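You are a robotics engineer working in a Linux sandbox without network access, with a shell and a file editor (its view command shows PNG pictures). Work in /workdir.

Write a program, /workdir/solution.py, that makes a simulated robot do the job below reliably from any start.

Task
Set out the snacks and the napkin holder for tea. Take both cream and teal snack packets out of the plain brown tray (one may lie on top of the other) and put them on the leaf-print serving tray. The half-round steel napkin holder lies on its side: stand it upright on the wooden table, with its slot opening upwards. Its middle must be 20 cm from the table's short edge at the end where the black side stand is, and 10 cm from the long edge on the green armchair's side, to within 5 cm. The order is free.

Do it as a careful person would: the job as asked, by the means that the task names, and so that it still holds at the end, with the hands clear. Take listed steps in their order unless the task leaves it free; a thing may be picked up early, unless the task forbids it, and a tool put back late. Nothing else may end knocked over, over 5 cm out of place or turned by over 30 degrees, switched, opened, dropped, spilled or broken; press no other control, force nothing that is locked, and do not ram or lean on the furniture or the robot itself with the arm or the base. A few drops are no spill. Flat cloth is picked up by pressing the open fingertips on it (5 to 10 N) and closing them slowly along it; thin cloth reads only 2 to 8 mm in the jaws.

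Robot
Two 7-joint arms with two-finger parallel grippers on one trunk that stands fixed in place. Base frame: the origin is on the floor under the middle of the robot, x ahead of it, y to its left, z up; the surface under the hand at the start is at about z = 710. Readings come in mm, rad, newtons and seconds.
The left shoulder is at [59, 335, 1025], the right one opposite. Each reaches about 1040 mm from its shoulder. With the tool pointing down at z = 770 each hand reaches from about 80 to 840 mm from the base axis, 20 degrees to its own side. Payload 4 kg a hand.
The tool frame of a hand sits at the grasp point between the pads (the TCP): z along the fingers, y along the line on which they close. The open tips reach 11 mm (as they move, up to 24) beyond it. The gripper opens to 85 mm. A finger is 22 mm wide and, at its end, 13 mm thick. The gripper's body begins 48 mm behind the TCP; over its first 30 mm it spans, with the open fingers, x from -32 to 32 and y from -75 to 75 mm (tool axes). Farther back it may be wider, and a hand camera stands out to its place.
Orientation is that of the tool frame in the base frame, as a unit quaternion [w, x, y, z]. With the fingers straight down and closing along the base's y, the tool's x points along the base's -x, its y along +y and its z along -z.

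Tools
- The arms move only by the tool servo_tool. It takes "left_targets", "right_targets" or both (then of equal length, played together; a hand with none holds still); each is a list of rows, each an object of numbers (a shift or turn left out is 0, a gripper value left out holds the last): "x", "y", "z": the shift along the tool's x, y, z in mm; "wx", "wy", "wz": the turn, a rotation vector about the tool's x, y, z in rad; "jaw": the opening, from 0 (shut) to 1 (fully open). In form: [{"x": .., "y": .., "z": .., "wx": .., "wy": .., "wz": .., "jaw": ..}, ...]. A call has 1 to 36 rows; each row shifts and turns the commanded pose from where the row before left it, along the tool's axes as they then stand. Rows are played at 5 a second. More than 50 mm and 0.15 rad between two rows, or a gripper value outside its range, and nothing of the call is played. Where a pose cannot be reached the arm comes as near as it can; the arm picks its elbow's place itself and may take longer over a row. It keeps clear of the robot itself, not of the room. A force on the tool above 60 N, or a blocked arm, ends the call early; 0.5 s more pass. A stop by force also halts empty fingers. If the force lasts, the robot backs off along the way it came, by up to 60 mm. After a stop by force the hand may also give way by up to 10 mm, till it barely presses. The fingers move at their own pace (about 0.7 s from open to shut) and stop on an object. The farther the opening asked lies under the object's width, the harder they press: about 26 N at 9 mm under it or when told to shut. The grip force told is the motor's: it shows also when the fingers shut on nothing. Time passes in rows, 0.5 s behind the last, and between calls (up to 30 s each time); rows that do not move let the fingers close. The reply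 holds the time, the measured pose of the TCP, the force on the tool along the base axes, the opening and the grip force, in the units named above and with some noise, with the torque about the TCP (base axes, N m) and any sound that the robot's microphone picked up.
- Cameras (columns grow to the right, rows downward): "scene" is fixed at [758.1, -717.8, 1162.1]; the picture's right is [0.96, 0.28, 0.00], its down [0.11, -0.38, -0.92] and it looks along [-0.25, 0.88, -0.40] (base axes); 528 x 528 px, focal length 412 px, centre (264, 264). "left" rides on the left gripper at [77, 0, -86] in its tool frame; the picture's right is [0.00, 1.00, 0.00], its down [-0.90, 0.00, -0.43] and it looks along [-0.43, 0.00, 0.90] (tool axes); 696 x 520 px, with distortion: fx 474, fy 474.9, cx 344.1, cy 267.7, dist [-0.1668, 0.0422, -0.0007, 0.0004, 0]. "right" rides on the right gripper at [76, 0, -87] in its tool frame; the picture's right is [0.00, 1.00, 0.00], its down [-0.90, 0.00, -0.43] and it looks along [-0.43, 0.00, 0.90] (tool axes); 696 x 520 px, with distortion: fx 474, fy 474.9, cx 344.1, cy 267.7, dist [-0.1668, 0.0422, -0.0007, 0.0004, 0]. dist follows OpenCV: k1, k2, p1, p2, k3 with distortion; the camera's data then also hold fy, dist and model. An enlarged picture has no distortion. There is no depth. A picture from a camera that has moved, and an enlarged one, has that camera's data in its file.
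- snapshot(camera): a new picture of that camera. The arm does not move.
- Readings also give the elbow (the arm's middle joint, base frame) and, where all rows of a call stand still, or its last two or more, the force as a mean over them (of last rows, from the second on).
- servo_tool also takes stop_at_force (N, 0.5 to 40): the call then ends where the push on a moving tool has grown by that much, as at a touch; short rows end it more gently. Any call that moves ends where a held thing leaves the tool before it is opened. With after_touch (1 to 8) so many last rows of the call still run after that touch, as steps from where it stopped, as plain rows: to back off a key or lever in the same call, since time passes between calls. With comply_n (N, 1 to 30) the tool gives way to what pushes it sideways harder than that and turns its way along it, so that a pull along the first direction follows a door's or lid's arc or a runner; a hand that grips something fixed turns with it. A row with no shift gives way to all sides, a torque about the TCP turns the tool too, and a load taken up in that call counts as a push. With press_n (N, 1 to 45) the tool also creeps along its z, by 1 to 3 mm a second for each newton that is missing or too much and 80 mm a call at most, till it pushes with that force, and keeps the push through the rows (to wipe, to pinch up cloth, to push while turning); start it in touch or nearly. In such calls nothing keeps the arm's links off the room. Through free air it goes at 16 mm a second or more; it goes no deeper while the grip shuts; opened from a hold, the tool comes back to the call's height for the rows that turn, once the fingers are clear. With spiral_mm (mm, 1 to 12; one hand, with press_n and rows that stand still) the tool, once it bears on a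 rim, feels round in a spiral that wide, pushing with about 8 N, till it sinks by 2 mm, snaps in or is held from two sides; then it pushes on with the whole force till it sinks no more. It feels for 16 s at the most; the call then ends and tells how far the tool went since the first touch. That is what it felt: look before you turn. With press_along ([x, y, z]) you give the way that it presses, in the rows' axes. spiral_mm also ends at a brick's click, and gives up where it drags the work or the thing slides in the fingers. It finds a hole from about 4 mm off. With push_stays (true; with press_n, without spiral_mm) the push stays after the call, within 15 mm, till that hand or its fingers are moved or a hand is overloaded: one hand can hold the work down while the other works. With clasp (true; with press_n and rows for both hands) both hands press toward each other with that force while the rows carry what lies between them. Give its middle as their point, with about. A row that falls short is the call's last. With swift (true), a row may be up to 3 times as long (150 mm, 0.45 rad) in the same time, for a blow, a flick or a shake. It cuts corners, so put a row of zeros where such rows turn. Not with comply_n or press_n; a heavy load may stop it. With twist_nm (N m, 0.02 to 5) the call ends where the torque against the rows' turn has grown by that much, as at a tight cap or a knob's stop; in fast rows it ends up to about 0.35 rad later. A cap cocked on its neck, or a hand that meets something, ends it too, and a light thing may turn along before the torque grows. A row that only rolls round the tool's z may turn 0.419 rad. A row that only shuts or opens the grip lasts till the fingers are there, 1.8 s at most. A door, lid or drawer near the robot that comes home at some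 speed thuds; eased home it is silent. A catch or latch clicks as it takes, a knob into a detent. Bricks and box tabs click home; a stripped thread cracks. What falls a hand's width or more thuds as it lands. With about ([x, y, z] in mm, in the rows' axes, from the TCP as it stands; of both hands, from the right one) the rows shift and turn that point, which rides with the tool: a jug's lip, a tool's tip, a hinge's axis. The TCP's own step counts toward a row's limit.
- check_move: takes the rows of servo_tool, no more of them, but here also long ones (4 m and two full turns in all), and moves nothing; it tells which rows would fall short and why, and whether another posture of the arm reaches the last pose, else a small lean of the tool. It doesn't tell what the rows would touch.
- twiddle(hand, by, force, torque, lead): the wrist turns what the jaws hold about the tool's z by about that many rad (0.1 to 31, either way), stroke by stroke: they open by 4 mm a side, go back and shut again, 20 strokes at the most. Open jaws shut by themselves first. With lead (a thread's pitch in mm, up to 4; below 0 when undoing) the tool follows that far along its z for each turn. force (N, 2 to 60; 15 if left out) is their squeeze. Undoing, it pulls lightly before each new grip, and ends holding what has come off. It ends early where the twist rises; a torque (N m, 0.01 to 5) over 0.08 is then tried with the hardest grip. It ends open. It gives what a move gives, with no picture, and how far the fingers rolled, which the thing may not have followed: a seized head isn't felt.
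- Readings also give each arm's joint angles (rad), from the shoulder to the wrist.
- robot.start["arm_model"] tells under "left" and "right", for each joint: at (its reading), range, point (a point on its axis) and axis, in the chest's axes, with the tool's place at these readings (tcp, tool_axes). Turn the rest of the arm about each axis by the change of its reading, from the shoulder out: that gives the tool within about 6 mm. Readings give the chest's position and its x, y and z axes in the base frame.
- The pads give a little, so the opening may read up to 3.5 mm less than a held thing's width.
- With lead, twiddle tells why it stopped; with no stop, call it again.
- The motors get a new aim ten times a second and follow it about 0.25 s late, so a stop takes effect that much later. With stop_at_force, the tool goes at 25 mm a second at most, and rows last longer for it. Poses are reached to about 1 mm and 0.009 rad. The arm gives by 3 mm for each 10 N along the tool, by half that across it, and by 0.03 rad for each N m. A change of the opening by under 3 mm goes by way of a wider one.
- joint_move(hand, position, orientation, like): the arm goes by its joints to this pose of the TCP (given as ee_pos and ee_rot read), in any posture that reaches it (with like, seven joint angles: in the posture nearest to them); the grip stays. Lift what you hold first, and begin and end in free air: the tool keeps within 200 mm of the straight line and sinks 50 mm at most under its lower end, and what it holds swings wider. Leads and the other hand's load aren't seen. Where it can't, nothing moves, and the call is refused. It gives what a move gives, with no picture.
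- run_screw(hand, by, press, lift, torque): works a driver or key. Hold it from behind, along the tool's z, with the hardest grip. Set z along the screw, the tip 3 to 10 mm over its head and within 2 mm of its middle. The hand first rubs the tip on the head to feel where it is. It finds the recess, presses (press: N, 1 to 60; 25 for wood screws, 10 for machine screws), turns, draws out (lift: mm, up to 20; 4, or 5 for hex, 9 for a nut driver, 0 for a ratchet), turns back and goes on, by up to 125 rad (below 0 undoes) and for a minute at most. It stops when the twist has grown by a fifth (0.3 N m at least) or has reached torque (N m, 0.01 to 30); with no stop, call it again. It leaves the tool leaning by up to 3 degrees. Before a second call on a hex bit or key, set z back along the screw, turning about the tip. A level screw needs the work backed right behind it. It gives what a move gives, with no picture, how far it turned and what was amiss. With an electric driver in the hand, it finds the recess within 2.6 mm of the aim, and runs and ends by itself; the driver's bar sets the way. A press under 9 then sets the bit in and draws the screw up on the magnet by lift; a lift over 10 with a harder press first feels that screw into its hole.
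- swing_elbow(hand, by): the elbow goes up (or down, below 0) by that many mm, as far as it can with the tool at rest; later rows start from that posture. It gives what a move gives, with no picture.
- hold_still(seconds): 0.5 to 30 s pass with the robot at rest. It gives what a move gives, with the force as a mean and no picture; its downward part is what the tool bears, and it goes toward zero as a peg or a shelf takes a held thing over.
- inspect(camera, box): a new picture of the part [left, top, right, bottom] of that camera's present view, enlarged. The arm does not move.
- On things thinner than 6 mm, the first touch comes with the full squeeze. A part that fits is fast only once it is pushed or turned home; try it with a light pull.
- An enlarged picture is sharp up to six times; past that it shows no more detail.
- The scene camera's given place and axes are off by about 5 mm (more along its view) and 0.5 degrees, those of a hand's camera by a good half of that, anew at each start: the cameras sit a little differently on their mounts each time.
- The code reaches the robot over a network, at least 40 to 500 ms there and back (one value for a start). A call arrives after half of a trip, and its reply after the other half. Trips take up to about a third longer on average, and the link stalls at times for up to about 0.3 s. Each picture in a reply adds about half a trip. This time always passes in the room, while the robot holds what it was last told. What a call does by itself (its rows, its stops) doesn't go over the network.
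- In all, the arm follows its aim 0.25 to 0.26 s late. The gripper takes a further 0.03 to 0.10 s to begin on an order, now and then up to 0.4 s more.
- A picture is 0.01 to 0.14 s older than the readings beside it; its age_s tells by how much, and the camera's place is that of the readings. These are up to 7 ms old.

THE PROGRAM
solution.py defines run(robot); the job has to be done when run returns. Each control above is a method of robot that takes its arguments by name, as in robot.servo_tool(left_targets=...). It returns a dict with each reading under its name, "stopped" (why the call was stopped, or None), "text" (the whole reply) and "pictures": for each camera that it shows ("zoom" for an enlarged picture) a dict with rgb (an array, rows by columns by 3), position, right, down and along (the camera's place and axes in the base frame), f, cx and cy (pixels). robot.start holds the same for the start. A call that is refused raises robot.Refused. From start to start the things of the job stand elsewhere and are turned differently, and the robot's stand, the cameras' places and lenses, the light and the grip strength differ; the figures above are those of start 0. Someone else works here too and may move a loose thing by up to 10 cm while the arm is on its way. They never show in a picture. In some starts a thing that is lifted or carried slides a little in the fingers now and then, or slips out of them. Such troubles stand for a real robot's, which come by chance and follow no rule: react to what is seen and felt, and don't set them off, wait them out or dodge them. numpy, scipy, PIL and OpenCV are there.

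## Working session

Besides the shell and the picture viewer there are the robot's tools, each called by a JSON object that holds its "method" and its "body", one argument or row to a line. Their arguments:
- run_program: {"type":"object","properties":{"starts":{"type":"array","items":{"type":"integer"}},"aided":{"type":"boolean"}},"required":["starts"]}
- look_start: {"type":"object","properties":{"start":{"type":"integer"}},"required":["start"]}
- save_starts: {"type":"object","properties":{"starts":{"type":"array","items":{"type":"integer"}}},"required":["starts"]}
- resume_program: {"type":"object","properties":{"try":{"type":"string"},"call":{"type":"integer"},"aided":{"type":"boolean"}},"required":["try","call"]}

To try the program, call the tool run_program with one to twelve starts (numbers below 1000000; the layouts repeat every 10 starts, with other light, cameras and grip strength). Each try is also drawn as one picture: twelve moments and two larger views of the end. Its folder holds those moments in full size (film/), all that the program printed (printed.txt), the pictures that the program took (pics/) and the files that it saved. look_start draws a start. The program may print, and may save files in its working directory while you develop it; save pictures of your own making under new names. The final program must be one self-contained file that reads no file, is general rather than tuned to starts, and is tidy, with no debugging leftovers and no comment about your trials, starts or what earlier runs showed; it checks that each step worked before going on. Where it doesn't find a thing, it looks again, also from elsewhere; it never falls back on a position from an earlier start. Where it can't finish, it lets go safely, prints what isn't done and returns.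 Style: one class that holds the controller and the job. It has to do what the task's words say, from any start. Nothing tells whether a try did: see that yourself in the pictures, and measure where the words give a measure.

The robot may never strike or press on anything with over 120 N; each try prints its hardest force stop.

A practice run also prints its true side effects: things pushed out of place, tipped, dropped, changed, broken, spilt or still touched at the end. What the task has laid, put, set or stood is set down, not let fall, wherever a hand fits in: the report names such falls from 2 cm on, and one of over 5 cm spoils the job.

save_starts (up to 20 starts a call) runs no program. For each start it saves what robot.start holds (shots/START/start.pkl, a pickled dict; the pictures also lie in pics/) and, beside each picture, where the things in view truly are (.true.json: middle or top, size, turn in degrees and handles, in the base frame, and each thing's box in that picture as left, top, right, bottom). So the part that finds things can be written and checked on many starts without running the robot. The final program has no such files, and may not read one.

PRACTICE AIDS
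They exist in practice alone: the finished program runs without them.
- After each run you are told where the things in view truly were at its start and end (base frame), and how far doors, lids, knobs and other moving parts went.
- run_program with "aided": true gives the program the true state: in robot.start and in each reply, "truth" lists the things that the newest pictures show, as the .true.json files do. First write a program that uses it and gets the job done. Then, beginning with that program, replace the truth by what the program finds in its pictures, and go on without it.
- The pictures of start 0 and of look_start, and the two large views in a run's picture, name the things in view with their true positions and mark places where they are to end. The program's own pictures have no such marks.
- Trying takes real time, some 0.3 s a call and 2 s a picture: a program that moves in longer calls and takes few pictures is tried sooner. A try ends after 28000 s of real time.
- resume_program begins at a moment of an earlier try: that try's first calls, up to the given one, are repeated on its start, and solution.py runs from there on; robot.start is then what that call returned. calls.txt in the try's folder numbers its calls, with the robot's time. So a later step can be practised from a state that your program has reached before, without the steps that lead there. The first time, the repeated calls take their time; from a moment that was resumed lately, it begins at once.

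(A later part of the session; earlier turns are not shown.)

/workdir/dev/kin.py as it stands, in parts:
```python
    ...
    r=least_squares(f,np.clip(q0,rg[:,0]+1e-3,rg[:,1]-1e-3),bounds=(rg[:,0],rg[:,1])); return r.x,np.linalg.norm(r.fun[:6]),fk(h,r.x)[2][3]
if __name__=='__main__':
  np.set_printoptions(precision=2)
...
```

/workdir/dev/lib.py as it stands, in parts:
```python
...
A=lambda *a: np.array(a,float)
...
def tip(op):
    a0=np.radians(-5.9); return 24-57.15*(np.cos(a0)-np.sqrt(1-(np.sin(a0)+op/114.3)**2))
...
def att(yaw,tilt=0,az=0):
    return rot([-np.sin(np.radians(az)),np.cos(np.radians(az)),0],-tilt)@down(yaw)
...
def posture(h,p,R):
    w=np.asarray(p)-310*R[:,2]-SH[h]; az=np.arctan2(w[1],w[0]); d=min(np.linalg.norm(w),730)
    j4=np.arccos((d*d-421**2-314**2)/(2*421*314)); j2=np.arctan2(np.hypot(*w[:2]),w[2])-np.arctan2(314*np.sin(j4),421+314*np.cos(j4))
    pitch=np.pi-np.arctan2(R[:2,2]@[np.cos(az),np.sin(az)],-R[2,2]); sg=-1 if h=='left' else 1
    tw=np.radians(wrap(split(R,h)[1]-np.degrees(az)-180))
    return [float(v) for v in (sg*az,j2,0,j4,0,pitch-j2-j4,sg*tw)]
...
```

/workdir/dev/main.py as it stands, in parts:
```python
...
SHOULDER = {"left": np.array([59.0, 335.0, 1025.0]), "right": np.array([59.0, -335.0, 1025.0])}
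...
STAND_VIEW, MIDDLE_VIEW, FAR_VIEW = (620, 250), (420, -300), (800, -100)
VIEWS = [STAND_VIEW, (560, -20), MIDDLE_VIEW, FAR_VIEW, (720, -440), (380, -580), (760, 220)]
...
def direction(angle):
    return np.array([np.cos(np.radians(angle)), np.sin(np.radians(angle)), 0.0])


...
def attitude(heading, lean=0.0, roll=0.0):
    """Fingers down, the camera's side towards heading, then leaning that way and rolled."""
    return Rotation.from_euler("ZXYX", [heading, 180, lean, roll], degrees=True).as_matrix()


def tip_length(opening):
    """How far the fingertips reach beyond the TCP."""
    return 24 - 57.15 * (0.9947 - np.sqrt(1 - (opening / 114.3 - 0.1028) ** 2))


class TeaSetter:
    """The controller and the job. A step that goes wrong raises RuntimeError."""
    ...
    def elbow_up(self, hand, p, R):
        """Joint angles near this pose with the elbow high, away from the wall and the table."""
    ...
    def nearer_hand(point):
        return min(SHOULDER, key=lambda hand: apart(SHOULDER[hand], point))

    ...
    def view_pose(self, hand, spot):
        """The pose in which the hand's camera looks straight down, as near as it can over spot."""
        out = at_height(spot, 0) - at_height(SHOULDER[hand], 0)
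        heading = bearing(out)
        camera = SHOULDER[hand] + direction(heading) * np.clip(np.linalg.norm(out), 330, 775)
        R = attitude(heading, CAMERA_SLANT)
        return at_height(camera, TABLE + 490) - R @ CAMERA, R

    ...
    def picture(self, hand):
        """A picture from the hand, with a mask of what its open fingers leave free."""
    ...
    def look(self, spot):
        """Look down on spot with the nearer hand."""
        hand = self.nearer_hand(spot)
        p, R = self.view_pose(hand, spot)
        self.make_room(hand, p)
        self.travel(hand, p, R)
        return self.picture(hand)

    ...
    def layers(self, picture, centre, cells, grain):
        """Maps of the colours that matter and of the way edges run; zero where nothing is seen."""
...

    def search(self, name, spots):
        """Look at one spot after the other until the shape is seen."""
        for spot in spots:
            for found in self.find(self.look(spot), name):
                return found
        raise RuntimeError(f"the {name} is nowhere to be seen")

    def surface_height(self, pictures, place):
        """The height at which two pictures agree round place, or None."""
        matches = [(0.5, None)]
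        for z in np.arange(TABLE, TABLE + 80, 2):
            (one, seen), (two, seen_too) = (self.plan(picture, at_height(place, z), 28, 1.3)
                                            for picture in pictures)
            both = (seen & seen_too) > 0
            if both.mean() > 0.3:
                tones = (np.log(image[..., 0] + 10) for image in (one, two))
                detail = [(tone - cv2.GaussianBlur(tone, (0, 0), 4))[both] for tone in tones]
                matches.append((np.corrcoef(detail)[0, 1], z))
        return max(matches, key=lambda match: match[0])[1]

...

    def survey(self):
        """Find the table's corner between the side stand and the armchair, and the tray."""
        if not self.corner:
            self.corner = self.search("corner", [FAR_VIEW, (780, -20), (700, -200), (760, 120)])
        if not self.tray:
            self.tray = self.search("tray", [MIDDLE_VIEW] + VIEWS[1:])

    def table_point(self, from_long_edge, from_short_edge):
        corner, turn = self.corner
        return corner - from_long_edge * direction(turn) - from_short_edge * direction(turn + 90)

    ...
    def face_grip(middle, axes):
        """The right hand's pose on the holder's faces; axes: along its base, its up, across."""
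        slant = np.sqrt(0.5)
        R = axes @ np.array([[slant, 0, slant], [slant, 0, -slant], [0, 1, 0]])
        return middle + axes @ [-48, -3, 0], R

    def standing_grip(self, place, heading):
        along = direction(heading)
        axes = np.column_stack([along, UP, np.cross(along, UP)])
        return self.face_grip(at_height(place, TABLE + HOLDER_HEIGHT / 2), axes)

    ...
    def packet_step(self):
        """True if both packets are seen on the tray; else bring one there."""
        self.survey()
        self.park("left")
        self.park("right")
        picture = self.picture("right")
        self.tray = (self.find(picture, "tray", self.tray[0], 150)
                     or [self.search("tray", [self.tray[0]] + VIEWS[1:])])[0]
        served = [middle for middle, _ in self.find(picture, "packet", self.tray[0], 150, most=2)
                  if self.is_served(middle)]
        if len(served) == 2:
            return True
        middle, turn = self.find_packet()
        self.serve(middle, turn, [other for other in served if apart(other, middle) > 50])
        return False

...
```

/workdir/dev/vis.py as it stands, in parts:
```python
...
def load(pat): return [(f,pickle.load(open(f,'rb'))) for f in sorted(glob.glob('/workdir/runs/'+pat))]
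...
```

```bash
cd /workdir && cat dev/vis.py && cat dev/t2.py && cat dev/m.py && ls runs/012_start48 runs/009_start10 runs/010_start24
```

```text
import numpy as np, cv2, pickle, glob, json, os
from lib import A,unit,q2R
TABLE=710.
def project(pic,P):
    d=np.asarray(P,float)-pic['position']; depth=np.maximum(d@pic['along'],1e-3)
    x,y=d@pic['right']/depth,d@pic['down']/depth
    k1,k2,p1,p2,k3=pic.get('dist',np.zeros(5))
    r2=np.minimum(x*x+y*y,2.0); g=1+r2*(k1+r2*(k2+r2*k3))
    return (pic['cx']+pic['f']*(x*g+2*p1*x*y+p2*(r2+2*x*x)),pic['cy']+pic.get('fy',pic['f'])*(y*g+2*p2*x*y+p1*(r2+2*y*y)))
def clear(pic):
    p,R=pic['tcp']; m=np.full(pic['rgb'].shape[:2],255,np.uint8)
    for s in (-1,1):
        P=np.array([(x,s*y,z) for x in (-17,17) for y,z in ((39,14),(56,14),(30,-35),(85,-35))])
        u,v=project(pic,p+P@R.T); cv2.fillConvexPoly(m,cv2.convexHull(np.int32(np.c_[u,v])),0)
    return m
def ortho(pic,centre,half,res):
    g=np.arange(-half,half+res/2,res); X,Y=np.meshgrid(g,g)
    u,v=project(pic,np.dstack([X+centre[0],Y+centre[1],X*0+centre[2]])); u,v=np.float32(u),np.float32(v)
    s=0.4*res*pic['f']/np.linalg.norm(pic['position']-centre)
    im=cv2.GaussianBlur(np.float32(pic['rgb']),(0,0),max(s,0.6))
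    return cv2.remap(im,u,v,cv2.INTER_LINEAR,borderMode=cv2.BORDER_REPLICATE),cv2.remap(clear(pic),u,v,cv2.INTER_NEAREST)>0
def load(pat): return [(f,pickle.load(open(f,'rb'))) for f in sorted(glob.glob('/workdir/runs/'+pat))]
def tr(p,name): return [t for t in p['truth'] if t['name']==name]
def box(a,b,la,lb,r=0.):
    a,b=np.abs(a)-la/2+r,np.abs(b)-lb/2+r
    return np.hypot(np.maximum(a,0),np.maximum(b,0))+np.minimum(np.maximum(a,b),0)-r
def layers(pic,centre,half,res):
    im,seen=ortho(pic,centre,half,res); lg=np.log(im+4)
    red,blue,g=lg[...,0]-lg[...,1],lg[...,2]-lg[...,1],im[...,1]
    teal=(red<-0.55)&(blue>-0.3)&(g>40); green=(red<-0.15)&~teal; pale=(np.abs(red)<0.2)&(g>45)
    wood=(red>0.22)&(blue<-0.3)
    k=np.ones((int(14/res)|1,)*2,np.uint8)
    close=lambda m: cv2.morphologyEx(np.uint8(m),cv2.MORPH_CLOSE,k)
    L={'teal':close(teal),'pale':pale,'cream':(red>-0.45)&(red<0.2)&(g>85),'wood':wood,'leaf':close(green&(g<90))}
    L={n:np.float32(m-0.5)*seen for n,m in L.items()}
    lg=np.log(im+15); gx,gy=(cv2.Sobel(lg,cv2.CV_32F,*o)/8 for o in ((1,0),(0,1)))
    w=cv2.erode(np.uint8(seen),np.ones((3,3),np.uint8))/((gx*gx+gy*gy).sum(2)+0.004)
    L['cos']=np.float32((gx*gx-gy*gy).sum(2)*w); L['sin']=np.float32((2*gx*gy).sum(2)*w)
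    return L
SHAPES={
 'corner':dict(z=0,reach=280,res=4,edge=1,parts=[('wood',1,lambda a,b:box(a+900,b+900,1800,1800,30))]),
 'tray':dict(z=15,reach=215,res=4,edge=1,parts=[('leaf',1,lambda a,b:box(a,b,345,195,55)),('wood',-.5,lambda a,b:box(a,b,345,195,55))]),
 'lying':dict(z=25,reach=100,res=2,edge=1,parts=[('pale',.5,lambda a,b:np.maximum(np.hypot(a,b+41)-79,-b-38))]),
 'upright':dict(z=8,reach=100,res=2,edge=1,parts=[('wood',-.5,lambda a,b:box(a,b,158,23))]),
 'packet':dict(z=25,reach=100,res=2.5,edge=0,parts=[('teal',1,lambda a,b:box(a,b+35,125,26)),('cream',.6,lambda a,b:box(a,b-13,125,70))]),
}
def scan(pic,S,centre,radius,res,angles):
    n=int(S['reach']/res); m=int(radius/res); L=layers(pic,centre,(n+m)*res,res)
    x,y=np.meshgrid(*[np.arange(-n,n+1)*res]*2); best=np.full((2*m+1,)*2,-9.); turn=best*0
    for t in angles:
        c,s=np.cos(np.radians(t)),np.sin(np.radians(t)); a,b=c*x+s*y,c*y-s*x; K=[]
        for name,w,sdf in S['parts']:
            d=sdf(a,b); inside=np.clip(.5-d/res,0,1)*(d>-S.get('deep',1e9)); ring=np.clip(.5+d/res,0,1)*(d<12)
            K.append((name,w*(inside/inside.sum()-ring/ring.sum())))
        if S['edge']:
            gy,gx=np.gradient(d,res); line=np.exp(-.5*(d/res)**2); line/=line.sum()
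            K+=[('cos',line*(gx*gx-gy*gy)),('sin',line*2*gx*gy)]
        sc=sum(cv2.matchTemplate(L[name],np.float32(k),cv2.TM_CCORR) for name,k in K)
        turn[sc>best]=t; best=np.maximum(best,sc)
    return best,turn,m
def find(pic,shape,centre,radius,angles=None,z=None):
    S=SHAPES[shape]; c=A(centre[0],centre[1],TABLE+S['z'] if z is None else z); res=S['res']
    angles=np.arange(0,360,5) if angles is None else angles
    for k in range(2):
        best,turn,m=scan(pic,S,c,radius,res,angles); i,j=np.unravel_index(best.argmax(),best.shape)
        c=c+A(j-m,i-m,0)*res; t=turn[i,j]
        if k==0: s0=best[i,j]
        radius=3*res; res=res/2.5; angles=t+np.arange(-4,4.1,1)
    return c,t,s0,best[i,j]
SHAPES['corner']['deep']=25
def finger_edges(pic):
    p,R=pic['tcp']; y,z=np.meshgrid(np.arange(-70,70.1,.25),np.arange(-20,20,.25))
    u,v=project(pic,p+np.dstack([y*0+11,y,z])@R.T)
    im=cv2.remap(cv2.GaussianBlur(np.float32(pic['rgb']),(0,0),1.2),np.float32(u),np.float32(v),cv2.INTER_LINEAR,borderMode=cv2.BORDER_REPLICATE)
    g=np.abs(np.gradient(np.log(im+10),axis=1)).sum(2); return g/(g+0.1),im
def finger_shift(pics):
    e=np.min([finger_edges(p)[0] for p in pics],axis=0)
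    l,r=e[:,:180],e[:,::-1][:,:180]
    sc=cv2.matchTemplate(np.float32(np.pad(l,((0,0),(80,80)),mode='mean')),np.float32(r),cv2.TM_CCOEFF_NORMED)[0]
    return (sc.argmax()-80)*.125,sc.max(),e
def height(pics,xy,half=24):
    best=(-1,0)
    for z in np.arange(TABLE,TABLE+75,1.):
        (a,sa),(b,sb)=(ortho(p,A(*xy,z),half,1.) for p in pics); m=sa&sb
        if m.mean()<.3: continue
        a,b=(np.log(v[...,0]+10) for v in (a,b)); a,b=((v-cv2.GaussianBlur(v,(0,0),4))[m] for v in (a,b))
        best=max(best,(np.corrcoef(a,b)[0,1],z))
    return best
from vis import *
np.set_printoptions(precision=1,suppress=True,linewidth=170)
w=lambda a,m=360:(a+m/2)%m-m/2
def foot(p): return p['position']+p['along']*(720-p['position'][2])/p['along'][2]
print('lying')
for f,p in load('00[89]*/*survey.pkl')+load('00[89]*/*h_near.pkl'):
    T=tr(p,'napkin holder'); c,t,s,s2=find(p,'lying',foot(p),250,z=737); 
    if not T: continue
    e=(c-T[0]['centre'])[:2]; y=np.radians(T[0]['yaw']); print(f[16:],A(e@[np.cos(y),np.sin(y)],e@[-np.sin(y),np.cos(y)]),w(t-T[0]['yaw']),round(s,2),round(s2,2))
print('upright')
for f,p in load('00[89]*/*h_stood.pkl')+load('00[89]*/*h_corner.pkl'):
    T=tr(p,'napkin holder'); c,t,s,s2=find(p,'upright',T[0]['centre'],150,np.arange(0,180,5)); print(f[16:],(c-T[0]['centre'])[:2],w(t-T[0]['yaw'],180),round(s,2),round(s2,2),'as lying',np.round(find(p,'lying',T[0]['centre'],150)[2:],2).tolist())
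print('neg')
for f,p in load('009_start1[046]/x0[123]*.pkl')+load('009_start16/*p_tray.pkl')+load('009_start16/*p_look.pkl'):
    print(f[16:],*[f"{n} {find(p,n,foot(p),300)[2]:.2f}" for n in SHAPES])
import sys,cv2,numpy as np
# m.py out cols height files...
out,cols,H=sys.argv[1],int(sys.argv[2]),int(sys.argv[3]); ims=[]
for f in sys.argv[4:]:
    im=cv2.imread(f); im=cv2.resize(im,(int(im.shape[1]*H/im.shape[0]),H),interpolation=cv2.INTER_AREA)
    im=(255*(im/255.)**0.75).astype(np.uint8)
    cv2.putText(im,f.split('/')[-1][:-4],(4,14),0,0.5,(0,255,255),1); ims.append(im)
rows=[np.hstack(ims[i:i+cols]) for i in range(0,len(ims),cols)]
W=max(r.shape[1] for r in rows)
cv2.imwrite(out,np.vstack([np.pad(r,((0,0),(0,W-r.shape[1]),(0,0))) for r in rows]))
runs/009_start10:
calls.txt
film
film.png
log.txt
pics
printed.txt
solution.py
x01_p_survey.pkl
x01_p_survey.png
x02_corner.pkl
x02_corner.png
x03_tray.pkl
x03_tray.png
x04_h_near.pkl
x04_h_near.png
x05_h_near.pkl
x05_h_near.png
x06_p_fail.pkl
x06_p_fail.png
x07_h_fail.pkl
x07_h_fail.png
x08_h_fail.pkl
x08_h_fail.png

runs/010_start24:
calls.txt
film
film.png
log.txt
pics
printed.txt
solution.py
x01_p_near1.pkl
x01_p_near1.png
x02_p_near2.pkl
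x02_p_near2.png
x03_p_held.pkl
x03_p_held.png
x04_p_put.pkl
x04_p_put.png

runs/012_start48:
calls.txt
film
film.png
log.txt
pics
printed.txt
solution.py
x01_p_near.pkl
x01_p_near.png
x02_p_held.pkl
x02_p_held.png
x03_held.pkl
x03_held.png
x04_p_slip.pkl
x04_p_slip.png
x05_p_near.pkl
x05_p_near.png
x06_p_held.pkl
x06_p_held.png
```

```bash
cd /workdir/dev && python - <<'E'
s=open('main.py').read()
s=s.replace('''    return Rotation.from_euler("ZXYX", [heading, 180, lean, roll], degrees=True).as_matrix()''','''    leaning = Rotation.from_euler("ZXY", [heading, 180, lean], degrees=True)
    return (leaning * Rotation.from_euler("X", roll, degrees=True)).as_matrix()''')
open('main.py','w').write(s)
E
cat > s1.py <<'E'
from lib import *
import main as M
print(np.abs(M.attitude(30,25)-att(210,25,30)).max(), np.abs(M.attitude(-30,-10)-att(150,10,150)).max())
print(M.attitude(8,roll=-45).round(3))
print([ (round(M.tip_length(o),2),round(tip(o),2)) for o in (85,60,14,0)])
class Rb: start={}
t=M.TeaSetter(Rb)
for h,p,R in (('left',A(620,250,900),M.attitude(20,10)),('right',A(700,-200,900),M.attitude(-40,20))):
    print(np.round(t.elbow_up(h,p,R),2),np.round(posture(h,p,R),2))
p,R=t.face_grip(M.HANDOVER,M.attitude(8,roll=-45)); print(p,R.round(3))
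print(t.standing_grip(A(880,-150,710),13))
for s in M.VIEWS:
    h=t.nearer_hand(s); p,R=t.view_pose(h,s); print(s,h,p,np.linalg.norm(p-310*R[:,2]-M.SHOULDER[h]),np.round(t.elbow_up(h,p,R),2))
E
python s1.py; grep -n "hand\|frame" e7.py e6.py | head -40; ls; cat ex.py
```

```text
3.3306690738754696e-16 1.3102678914558142e-16
[[ 1.   0.1  0.1]
 [ 0.1 -0.7 -0.7]
 [-0.   0.7 -0.7]]
[(np.float64(11.02), np.float64(11.02)), (np.float64(18.96), np.float64(18.96)), (np.float64(24.29), np.float64(24.29)), (np.float64(24.0), np.float64(24.0))]
[ 0.2  0.6  0.   1.5  0.   0.9 -0.6] [ 0.2  0.6  0.   1.5  0.   0.9 -0.6]
[ 0.3  0.8  0.   1.2  0.   1.  -1.1] [ 0.3  0.8  0.   1.2  0.   1.  -1.1]
[ 642.2 -124.6  787.9] [[ 0.8  0.1  0.6]
 [-0.4 -0.7  0.6]
 [ 0.5 -0.7 -0.5]]
(array([ 833.2, -160.8,  745. ]), array([[ 0.7,  0.2,  0.7],
       [ 0.2, -1. ,  0.2],
       [ 0.7,  0. , -0.7]]))
(620, 250) left [ 587.9  254.9 1089.2] 528.7098157263265 [ 0.1  0.2  0.   1.6  0.   0.9 -0. ]
(560, -20) right [ 532.5  -37.3 1089.2] 547.4648911863211 [0.6 0.3 0.  1.5 0.  0.9 0. ]
(420, -300) right [ 387.7 -303.1 1089.2] 396.32137636908885 [ 0.1 -0.3  0.   2.   0.   0.9  0. ]
(800, -100) right [ 766.8 -110.5 1089.2] 699.5129775315463 [0.3 0.8 0.  0.6 0.  1.3 0. ]
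(720, -440) right [ 687.9 -434.9 1089.2] 609.6899597385926 [-0.2  0.5  0.   1.2  0.   1.   0. ]
(380, -580) right [ 354.2 -560.3 1089.2] 418.2627462532381 [-0.7 -0.2  0.   2.   0.   0.9  0. ]
(760, 220) left [ 728.   225.3 1089.2] 644.0247422011001 [ 0.2  0.6  0.   1.   0.   1.1 -0. ]
e7.py:92:    C=A(690,-120,800); RL=frame(-w,v); ph=np.radians(45); zr=u*np.sin(ph)-v*np.cos(ph); RR=frame(zr,-w); G=C-48*u-3*v
e7.py:102:    b.fly(h,[630,60,800],down(120)); b.fly(h,C+w*4,RL); b.shot(h,'h_held'); b.shot('right','h_hand')
e7.py:108:    RR=frame(zr,-w); G=goal+A(0,0,38)-48*u-3*v
e6.py:75:    C=A(690,-120,800); RL=frame(-w,v); ph=np.radians(45); zr=u*np.sin(ph)-v*np.cos(ph); RR=frame(zr,-w); G=C-48*u-3*v
e6.py:86:    b.fly(h,[630,60,800],down(120)); b.fly(h,C+w*4,RL); b.shot(h,'h_held'); b.shot('right','h_hand')
e6.py:92:    RR=frame(zr,-w); G=goal+A(0,0,38)-48*u-3*v
e1.py
e10.py
e2.py
e3.py
e4.py
e5.py
e6.py
e7.py
e8.py
e9.py
ex.py
kin.py
last.sh
lib.py
m.py
m0.png
m2.png
m4.png
m6.png
m8.png
main.py
mk.sh
mont.py
s1.py
t1.py
t2.py
tr.py
trace.py
v.png
vis.py
class J(B):
    def say(s,*a): pass
    def play(s,h,rows,**kw):
        for i in range(0,len(rows),36):
            rep=s.upd(s.r.servo_tool(**{h+'_targets':rows[i:i+36]},**kw))
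            if rep['stopped']:
                s.P('[STOP '+('left' if 'left the' in rep['stopped'] else rep['stopped'][25:60])+']',end=' '); break
        return rep
    def P(s,*a,**k): print(*a,file=s.log,flush=True,**k)
    def rep(s,tag,h='left'):
        L=s.last; s.P(f"{tag} Fz{L[h+'_force'][2]:.1f} M{np.linalg.norm(L[h+'_moment']):.2f} o{L[h+'_opening']:.0f} g{L[h+'_grasp_force']}",end=' | ')
    def shot(s,c,name):
        rep=s.upd(s.r.snapshot(camera=c)); p=dict(rep['pictures'][c]); p['truth']=rep.get('truth'); p['tcp']=s.pose(c) if c!='scene' else None; p['op']=rep.get(c+'_opening')
        s.n+=1; pickle.dump(p,open(f'x{s.n:02d}_{name}.pkl','wb')); cv2.imwrite(f'x{s.n:02d}_{name}.png',p['rgb'][:,:,::-1])
        return [A(*t['centre']) for t in s.truth if t['name']=='snack packet']
```

```bash
cd /workdir/dev && sed -n 82,125p e7.py
cat > s2.py <<'E'
import sys,time,glob,pickle
from vis import load,tr
from lib import *
import main as M
class Rb: start={}
class T(M.TeaSetter):
    def scan(s,*a):
        r=super().scan(*a); s.sc.append(float(r[0].max())); return r
    def find(s,*a,**k):
        s.sc=[]; return super().find(*a,**k)
    def call(s,c,**k): return {'pictures':{k['camera']:s.p}}
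    def pose(s,h): return s.p['tcp'] if 'tcp' in s.p else s.p['tool']
t=T(Rb)
def pic(p): t.p=p; return t.picture('left')
def foot(p): return p['position']+p['along']*(720-p['position'][2])/p['along'][2]
if __name__=='__main__':
  for f,p in load('009*/*survey.pkl')+load('009*/*corner.pkl')+load('009*/*_tray.pkl'):
    if p['tcp'] is None: continue
    q=pic(p); out=[]
    for n in M.SHAPES:
        t0=time.time(); r=t.find(q,n,foot(p)); out.append(f"{n} {t.sc[0]:.2f} {[(m[:2].round().tolist(),float(a)) for m,a in r]} {time.time()-t0:.1f}s")
    print(f[14:],*out,sep=' | '); print('     ',[(x['name'][:5],x['centre'][:2],x['yaw']) for x in p['truth'] if x['name'][:4] in ('napk','snac','leaf')])
E
python s2.py
```

```text
        b.fly(h,A(*d[:2],z+35),R); b.shot('right','watch')
        b.go(h,A(*d[:2],z),R,step=5,stop_at_force=4)
        p=b.pose(h)[0]
        b.via(h,[(p+A(0,0,(o-end)*.5*np.sin(np.radians(tilt))),R,o/85) for o in np.linspace(end+8,85,5)])
        b.go(h,p-R[:,2]*90,R,step=20)
        b.fly(h,A(560,100,900),down(170)); b.shot('right','p_watch'); b.shot(h,'p_look')
def holder(b,goal):
    h='left'
    s=np.radians(45); Z=rot([0,0,1],8)
    u=Z@A(1,0,0); v=Z@A(0,-np.cos(s),np.sin(s)); w=np.cross(u,v); w*=np.sign(w[2])
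    C=A(690,-120,800); RL=frame(-w,v); ph=np.radians(45); zr=u*np.sin(ph)-v*np.cos(ph); RR=frame(zr,-w); G=C-48*u-3*v
    b.fly('right',G-zr*110,RR,jaw=0.6)
    for z in (860,800):
        t=b.T['napkin holder']; c=A(*t['centre']); R=down(t['yaw'])
        b.fly(h,A(*c[:2],z),R,jaw=1); b.shot(h,'h_near')
    t=b.T['napkin holder']; c=A(*t['centre']); R=down(t['yaw'])
    b.fly(h,A(*c[:2],760),R)
    b.go(h,[*c[:2],c[2]-9+tip(76)],R,step=5,stop_at_force=5)
    b.via(h,[(None,None,j) for j in (0.9,0.8,0.7)])
    b.go(h,[*c[:2],800],R,step=15); b.shot(h,'h_held')
    b.fly(h,[630,60,800],down(120)); b.fly(h,C+w*4,RL); b.shot(h,'h_held'); b.shot('right','h_hand')
    b.go('right',G+-zr*45,RR,step=20); b.go('right',G,RR,step=10,stop_at_force=5)
    b.via('right',[(None,None,j) for j in (0.4,0.25,0.1)])
    if b.last['right_opening']<15: raise RuntimeError('nogrip')
    b.jaw(h,1); b.go(h,C+w*100,RL,step=20); b.shot('right','h_held')
    u=unit([*(goal-SH['right'])[:2],0]); v=A(0,0,1); w=np.cross(v,u); zr=u*np.sin(ph)-v*np.cos(ph)
    RR=frame(zr,-w); G=goal+A(0,0,38)-48*u-3*v
    b.fly('right',G+[0,0,25],RR); b.shot('right','h_held')
    b.go('right',G-[0,0,10],RR,step=3,stop_at_force=4)
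    b.via('right',[(None,None,j) for j in (0.3,0.4,0.5,0.6)])
    b.go('right',G-zr*120,RR,step=20,jaw=1); b.shot('right','h_stood')
    b.fly(h,[550,150,950],down(170))
    b.nadir('right',A(800,-100,1130)); b.shot('right','h_corner'); print('goal',goal)
009_start10/x01_p_survey.pkl | corner 0.93 [] 0.2s | tray 0.47 [] 0.9s | lying 1.19 [([619.0, 302.0], 219.0)] 1.8s | upright 0.90 [([634.0, 60.0], 0.0)] 0.9s | packet 1.16 [([662.0, 172.0], -1.0)] 0.4s
      [('snack', [661.0, 178.0], 89.0), ('snack', [661.0, 177.0], 90.0), ('napki', [621.0, 304.0], 39.0), ('leaf-', [436.0, -147.0], -179.0)]
009_start11/x01_p_survey.pkl | corner 0.98 [] 0.1s | tray 0.55 [] 0.6s | lying 1.13 [([568.0, 302.0], 218.0)] 1.1s | upright 0.87 [([761.0, 60.0], 0.0)] 0.7s | packet 1.11 [([613.0, 170.0], -1.0)] 0.4s
      [('snack', [611.0, 178.0], 89.0), ('snack', [611.0, 177.0], 90.0), ('napki', [571.0, 304.0], 39.0), ('leaf-', [326.0, -312.0], -80.0)]
009_start14/x01_p_survey.pkl | corner 0.93 [] 0.1s | tray 0.48 [] 0.5s | lying 1.10 [([619.0, 303.0], 218.0)] 1.4s | upright 0.90 [([635.0, 62.0], -1.0)] 0.8s | packet 1.10 [([662.0, 174.0], -2.0)] 0.4s
      [('snack', [661.0, 178.0], 89.0), ('snack', [661.0, 177.0], 90.0), ('napki', [621.0, 304.0], 39.0), ('leaf-', [399.0, -288.0], -75.0)]
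009_start16/x01_p_survey.pkl | corner 1.05 [] 0.2s | tray 0.47 [] 0.6s | lying 1.28 [([624.0, 353.0], 219.0)] 1.1s | upright 1.02 [([765.0, 118.0], 0.0)] 0.6s | packet 1.34 [([667.0, 226.0], -1.0)] 0.4s
      [('snack', [661.0, 228.0], 89.0), ('snack', [661.0, 227.0], 90.0), ('napki', [621.0, 354.0], 39.0), ('leaf-', [366.0, -337.0], -96.0)]
009_start3/x01_p_survey.pkl | corner 1.01 [] 0.2s | tray 0.49 [] 0.5s | lying 1.17 [([618.0, 303.0], 219.0)] 1.0s | upright 0.89 [([759.0, 62.0], 0.0)] 0.7s | packet 1.17 [([660.0, 174.0], -1.0)] 0.4s
      [('snack', [661.0, 178.0], 89.0), ('snack', [661.0, 177.0], 90.0), ('napki', [621.0, 304.0], 39.0), ('leaf-', [544.0, -134.0], -177.0)]
009_start10/x02_corner.pkl | corner 1.48 [([981.0, 50.0], -1.0)] 0.5s | tray 0.60 [] 0.6s | lying 0.68 [] 1.1s | upright 0.63 [] 0.6s | packet 0.59 [] 0.3s
      [('snack', [661.0, 178.0], 89.0), ('snack', [661.0, 177.0], 90.0), ('napki', [621.0, 304.0], 39.0)]
009_start11/x02_corner.pkl | corner 1.35 [([927.0, 50.0], 0.0)] 0.4s | tray 0.66 [] 0.5s | lying 0.73 [] 1.1s | upright 0.77 [] 0.7s | packet 0.46 [] 0.4s
      [('snack', [611.0, 178.0], 89.0), ('snack', [611.0, 177.0], 90.0), ('napki', [571.0, 304.0], 39.0)]
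009_start11/x12_h_corner.pkl | corner 1.23 [([929.0, 46.0], -1.0)] 0.6s | tray 0.66 [] 0.7s | lying 0.73 [] 1.3s | upright 0.83 [([836.0, -143.0], 13.0)] 0.9s | packet 0.44 [] 0.4s
      [('snack', [611.0, 178.0], 89.0), ('snack', [611.0, 177.0], 90.0), ('napki', [841.0, -145.0], -167.0)]
009_start14/x02_corner.pkl | corner 1.51 [([986.0, 47.0], -1.0)] 0.6s | tray 0.59 [] 0.8s | lying 0.61 [] 1.2s | upright 0.63 [] 0.5s | packet 0.62 [([674.0, 190.0], 354.0)] 0.4s
      [('snack', [661.0, 178.0], 89.0), ('snack', [661.0, 177.0], 90.0), ('napki', [621.0, 304.0], 39.0)]
009_start14/x12_h_corner.pkl | corner 1.40 [([987.0, 47.0], -1.0)] 0.5s | tray 0.58 [] 0.5s | lying 0.63 [] 0.9s | upright 0.78 [] 0.5s | packet 0.62 [([673.0, 190.0], 354.0)] 0.5s
      [('snack', [661.0, 178.0], 89.0), ('snack', [661.0, 177.0], 90.0), ('napki', [882.0, -150.0], -167.0)]
009_start16/x02_corner.pkl | corner 1.67 [([983.0, 100.0], 0.0)] 0.5s | tray 0.58 [] 0.6s | lying 0.57 [] 0.9s | upright 0.69 [] 0.5s | packet 0.40 [] 0.3s
      [('snack', [661.0, 228.0], 89.0), ('snack', [661.0, 227.0], 90.0), ('napki', [621.0, 354.0], 39.0)]
009_start16/x12_h_corner.pkl | corner 1.64 [([984.0, 100.0], 0.0)] 0.5s | tray 0.59 [] 0.7s | lying 0.57 [] 1.2s | upright 1.10 [([884.0, -97.0], 16.0)] 0.9s | packet 0.39 [] 0.5s
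      [('snack', [661.0, 228.0], 89.0), ('snack', [661.0, 227.0], 90.0), ('napki', [883.0, -99.0], -164.0)]
009_start3/x02_corner.pkl | corner 1.54 [([985.0, 45.0], -1.0)] 0.7s | tray 0.66 [] 0.8s | lying 0.65 [] 1.3s | upright 0.70 [] 0.6s | packet 0.62 [([671.0, 186.0], -4.0)] 0.4s
      [('snack', [661.0, 178.0], 89.0), ('snack', [661.0, 177.0], 90.0), ('napki', [621.0, 304.0], 39.0), ('leaf-', [544.0, -134.0], -177.0)]
009_start10/x03_tray.pkl | corner 1.36 [([555.0, -237.0], 1.0)] 0.5s | tray 1.19 [([437.0, -141.0], 2.0)] 1.1s | lying 0.62 [] 1.0s | upright 0.71 [] 0.5s | packet 0.41 [] 0.3s
      [('snack', [661.0, 178.0], 89.0), ('snack', [661.0, 177.0], 90.0), ('napki', [621.0, 304.0], 39.0), ('leaf-', [436.0, -147.0], -179.0)]
009_start11/x03_tray.pkl | corner 0.88 [] 0.2s | tray 0.89 [([322.0, -311.0], 100.0)] 0.8s | lying 0.68 [] 1.2s | upright 0.65 [] 0.6s | packet 0.46 [] 0.4s
      [('snack', [611.0, 178.0], 89.0), ('snack', [611.0, 177.0], 90.0), ('napki', [571.0, 304.0], 39.0), ('leaf-', [326.0, -312.0], -80.0)]
009_start14/x03_tray.pkl | corner 0.93 [] 0.2s | tray 1.14 [([401.0, -288.0], 105.0)] 1.0s | lying 0.62 [] 1.2s | upright 0.68 [] 0.6s | packet 0.41 [] 0.3s
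      [('snack', [661.0, 178.0], 89.0), ('snack', [661.0, 177.0], 90.0), ('napki', [621.0, 304.0], 39.0), ('leaf-', [399.0, -288.0], -75.0)]
009_start14/x28_p_tray.pkl | corner 0.80 [] 0.2s | tray 1.06 [([403.0, -288.0], 106.0)] 0.8s | lying 0.59 [] 1.1s | upright 0.75 [] 0.5s | packet 0.44 [] 0.3sTraceback (most recent call last):
  File "/workdir/dev/s2.py", line 22, in <module>
    print(f[14:],*out,sep=' | '); print('     ',[(x['name'][:5],x['centre'][:2],x['yaw']) for x in p['truth'] if x['name'][:4] in ('napk','snac','leaf')])
                                                                                ~^^^^^^^
KeyError: 'yaw'
```

```bash
cd /workdir/dev && python m.py v.png 3 390 ../runs/009_start10/x03_tray.png ../runs/009_start10/x02_corner.png ../runs/009_start10/x01_p_survey.png ../runs/009_start11/x03_tray.png ../runs/009_start11/x02_corner.png ../runs/009_start11/x12_h_corner.png; sed -i "s/x\['yaw'\]/x.get('yaw')/" s2.py
```

```text
(no output)
```

View /workdir/dev/v.png

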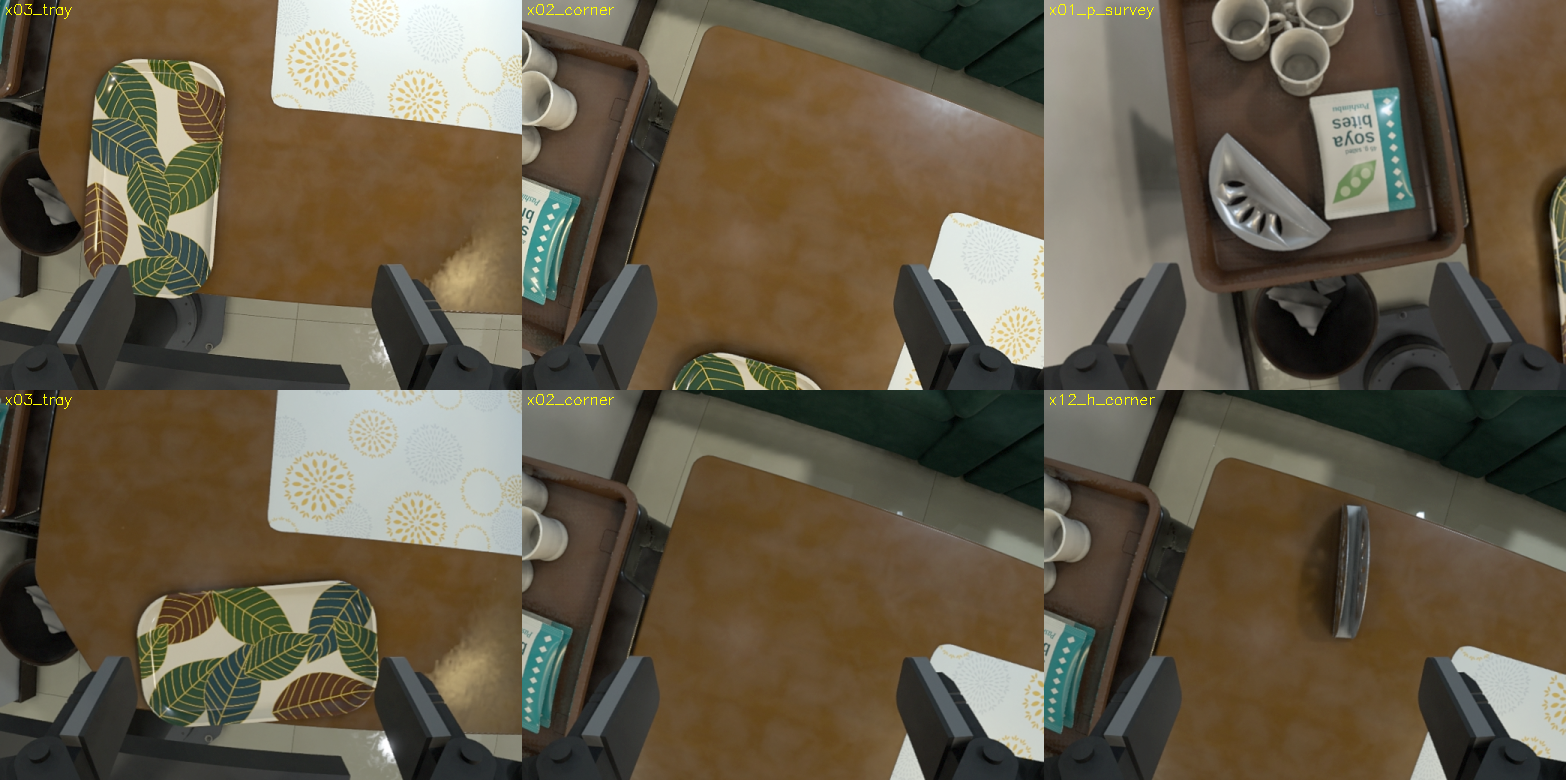

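```bash
cd /workdir/dev && python - <<'E'
s=open('main.py').read()
old=s[s.index('    def search(self, name, spots):'):s.index('    def surface_height')]
new='''    def search_tray(self, first):
        """Look at one spot after the other until the leaf-print tray is seen."""
        for spot in [first] + VIEWS[1:]:
            for found in self.find(self.look(spot), "tray"):
                return found
        raise RuntimeError("the leaf-print tray is nowhere to be seen")

    def search_corner(self):
        """The table's corner between the side stand and the armchair: no wood lies beyond it."""
        for spot in (FAR_VIEW, (780, -20), (700, -200), (760, 120)):
            picture = self.look(spot)
            for corner, turn in self.find(picture, "corner", most=3):
                beyond = self.layers(picture, corner + 170 * direction(turn + 45), 25, 4)
                if np.mean(beyond["wood"] > 0) < 0.1:
                    return corner, turn
        raise RuntimeError("the table's corner is nowhere to be seen")

'''
s=s.replace(old,new)
old=s[s.index('    def survey(self):'):s.index('    def table_point')]
new='''    def survey(self):
        self.corner = self.corner or self.search_corner()
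        self.tray = self.tray or self.search_tray(MIDDLE_VIEW)

'''
s=s.replace(old,new)
s=s.replace('''[self.search("tray", [self.tray[0]] + VIEWS[1:])])[0]''','''[self.search_tray(self.tray[0])])[0]''')
open('main.py','w').write(s)
E
cat main.py trace.py > ../solution.py; python -c "import main"
```

```text
(no output)
```

{"method": "run_program", "body": {
  "starts": [0,3,5,11],
  "aided": true
}}

```text
start 0: the program ran to its end; ended at 384 s after 246 calls; force stops 0; side effects: none; picture: runs/013_start0/film.png
truly, at the start (base frame, mm): snack packet middle [661.0, 178.0, 742.0], turned 89.0 degrees; serving tray top [436.0, -147.0, 713.0], turned -179.0 degrees; snack packet middle [661.0, 177.0, 723.0], turned 90.0 degrees; napkin holder middle [621.0, 304.0, 725.0], turned 39.0 degrees; leaf-print serving tray middle [436.0, -147.0, 718.0], turned -179.0 degrees; brown tray middle [722.0, 230.0, 731.0], turned -90.0 degrees; tea cup middle [776.0, 232.0, 743.0], turned 10.0 degrees; tea cup middle [824.0, 205.0, 743.0], turned 80.0 degrees; tea cup middle [820.0, 277.0, 743.0], turned -92.0 degrees
truly, at the end (base frame, mm): snack packet middle [660.0, 177.0, 743.0]; serving tray top [436.0, -147.0, 713.0], turned -179.0 degrees; snack packet middle [660.0, 176.0, 722.0]; napkin holder middle [883.0, -148.0, 748.0], turned -167.0 degrees; brown tray middle [722.0, 230.0, 731.0], turned -90.0 degrees; tea cup middle [776.0, 232.0, 743.0], turned 10.0 degrees; tea cup middle [820.0, 277.0, 743.0], turned -92.0 degrees; tea cup middle [824.0, 205.0, 743.0], turned 80.0 degrees; tea cup middle [866.0, 251.0, 743.0], turned 87.0 degrees
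Trying again: stopped in row 4 (left hand): the held thing left the tool
Trying again: the snack packet's height cannot be made out
Trying again: the snack packet's height cannot be made out
Trying again: the snack packet's height cannot be made out
Trying again: the snack packet's height cannot be made out
Trying again: the snack packet's height cannot be made out
Trying again: the snack packet's height cannot be made out
Trying again: the snack packet's height cannot be made out
Trying again: the snack packet's height cannot be made out
Trying again: the snack packet's height cannot be made out
Trying again: the snack packet's height cannot be made out
Trying again: the snack packet's height cannot be made out
Not done: the two snack packets are not both seen on the leaf-print tray.

start 3: the program ran to its end; ended at 543 s after 248 calls; force stops 0; side effects: none; picture: runs/013_start3/film.png
truly, at the start (base frame, mm): snack packet middle [661.0, 178.0, 742.0], turned 89.0 degrees; serving tray top [544.0, -134.0, 713.0], turned -177.0 degrees; snack packet middle [661.0, 177.0, 723.0], turned 90.0 degrees; napkin holder middle [621.0, 304.0, 725.0], turned 39.0 degrees; leaf-print serving tray middle [544.0, -134.0, 718.0], turned -177.0 degrees; brown tray middle [722.0, 230.0, 731.0], turned -90.0 degrees; tea cup middle [776.0, 232.0, 743.0], turned 10.0 degrees; tea cup middle [824.0, 205.0, 743.0], turned 80.0 degrees; tea cup middle [820.0, 277.0, 743.0], turned -92.0 degrees; tea cup middle [866.0, 251.0, 743.0], turned 87.0 degrees
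truly, at the end (base frame, mm): snack packet middle [478.0, -121.0, 737.0]; serving tray top [544.0, -134.0, 713.0], turned -177.0 degrees; snack packet middle [456.0, -138.0, 720.0]; napkin holder middle [881.0, -152.0, 748.0], turned -167.0 degrees; tea cup middle [776.0, 232.0, 743.0], turned 10.0 degrees; tea cup middle [824.0, 205.0, 743.0], turned 80.0 degrees; brown tray middle [722.0, 230.0, 731.0], turned -90.0 degrees; tea cup middle [820.0, 277.0, 743.0], turned -92.0 degrees; tea cup middle [866.0, 251.0, 743.0], turned 87.0 degrees; leaf-print serving tray middle [544.0, -134.0, 718.0], turned -177.0 degrees
Trying again: no further snack packet is to be seen
Trying again: no further snack packet is to be seen
Trying again: no further snack packet is to be seen
Trying again: no further snack packet is to be seen
Trying again: no further snack packet is to be seen
Trying again: no further snack packet is to be seen
Trying again: no further snack packet is to be seen
Trying again: no further snack packet is to be seen
Trying again: no further snack packet is to be seen
Not done: the two snack packets are not both seen on the leaf-print tray.

start 5: the program ran to its end; ended at 377 s after 161 calls; force stops 0; side effects: brown tray was pushed out of place; picture: runs/013_start5/film.png
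truly, at the start (base frame, mm): snack packet middle [611.0, 178.0, 742.0], turned 89.0 degrees; serving tray top [315.0, -451.0, 713.0], turned -90.0 degrees; snack packet middle [611.0, 177.0, 723.0], turned 90.0 degrees; napkin holder middle [571.0, 304.0, 725.0], turned 39.0 degrees; brown tray middle [672.0, 231.0, 731.0], turned -90.0 degrees; tea cup middle [726.0, 233.0, 743.0], turned 10.0 degrees; tea cup middle [774.0, 205.0, 743.0], turned 80.0 degrees; tea cup middle [770.0, 278.0, 743.0], turned -92.0 degrees; tea cup middle [815.0, 251.0, 743.0], turned 87.0 degrees; leaf-print serving tray middle [315.0, -451.0, 718.0], turned -90.0 degrees; placemat middle [658.0, -525.0, 710.0]
truly, at the end (base frame, mm): snack packet middle [316.0, -505.0, 725.0]; serving tray top [315.0, -451.0, 713.0], turned -90.0 degrees; snack packet middle [351.0, -370.0, 726.0]; napkin holder middle [841.0, -150.0, 748.0], turned -167.0 degrees; tea cup middle [580.0, 210.0, 743.0], turned -46.0 degrees; tea cup middle [630.0, 224.0, 743.0], turned 134.0 degrees; tea cup middle [636.0, 161.0, 743.0], turned 126.0 degrees; tea cup middle [582.0, 148.0, 743.0], turned 56.0 degrees; brown tray middle [548.0, 106.0, 731.0], turned -44.0 degrees
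Trying again: stopped in row 6 (left hand): the held thing left the tool
Trying again: stopped in row 4 (left hand): the held thing left the tool
Trying again: the thing to be picked up is no longer where it was seen
Trying again: the thing to be picked up is no longer where it was seen
Trying again: the thing to be picked up is no longer where it was seen
Trying again: the thing to be picked up is no longer where it was seen
Trying again: the pinch on the snack packet is too weak
Done: both packets are on the tray and the napkin holder stands at its place.

start 11: the program ran to its end; ended at 165 s after 77 calls; force stops 0; side effects: none; picture: runs/013_start11/film.png
truly, at the start (base frame, mm): snack packet middle [611.0, 178.0, 742.0], turned 89.0 degrees; serving tray top [326.0, -312.0, 713.0], turned -80.0 degrees; snack packet middle [611.0, 177.0, 723.0], turned 90.0 degrees; napkin holder middle [571.0, 304.0, 725.0], turned 39.0 degrees; brown tray middle [672.0, 230.0, 731.0], turned -90.0 degrees; tea cup middle [726.0, 232.0, 743.0], turned 10.0 degrees; tea cup middle [774.0, 205.0, 743.0], turned 80.0 degrees; tea cup middle [770.0, 277.0, 743.0], turned -92.0 degrees; tea cup middle [816.0, 251.0, 743.0], turned 87.0 degrees; leaf-print serving tray middle [326.0, -312.0, 718.0], turned -80.0 degrees
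truly, at the end (base frame, mm): snack packet middle [325.0, -378.0, 724.0]; serving tray top [326.0, -312.0, 713.0], turned -80.0 degrees; snack packet middle [307.0, -239.0, 723.0]; napkin holder middle [833.0, -151.0, 748.0], turned -167.0 degrees; tea cup middle [726.0, 232.0, 743.0], turned 10.0 degrees; brown tray middle [672.0, 230.0, 731.0], turned -90.0 degrees; tea cup middle [770.0, 277.0, 743.0], turned -92.0 degrees; tea cup middle [774.0, 205.0, 743.0], turned 80.0 degrees; tea cup middle [816.0, 251.0, 743.0], turned 87.0 degrees
Done: both packets are on the tray and the napkin holder stands at its place.
```

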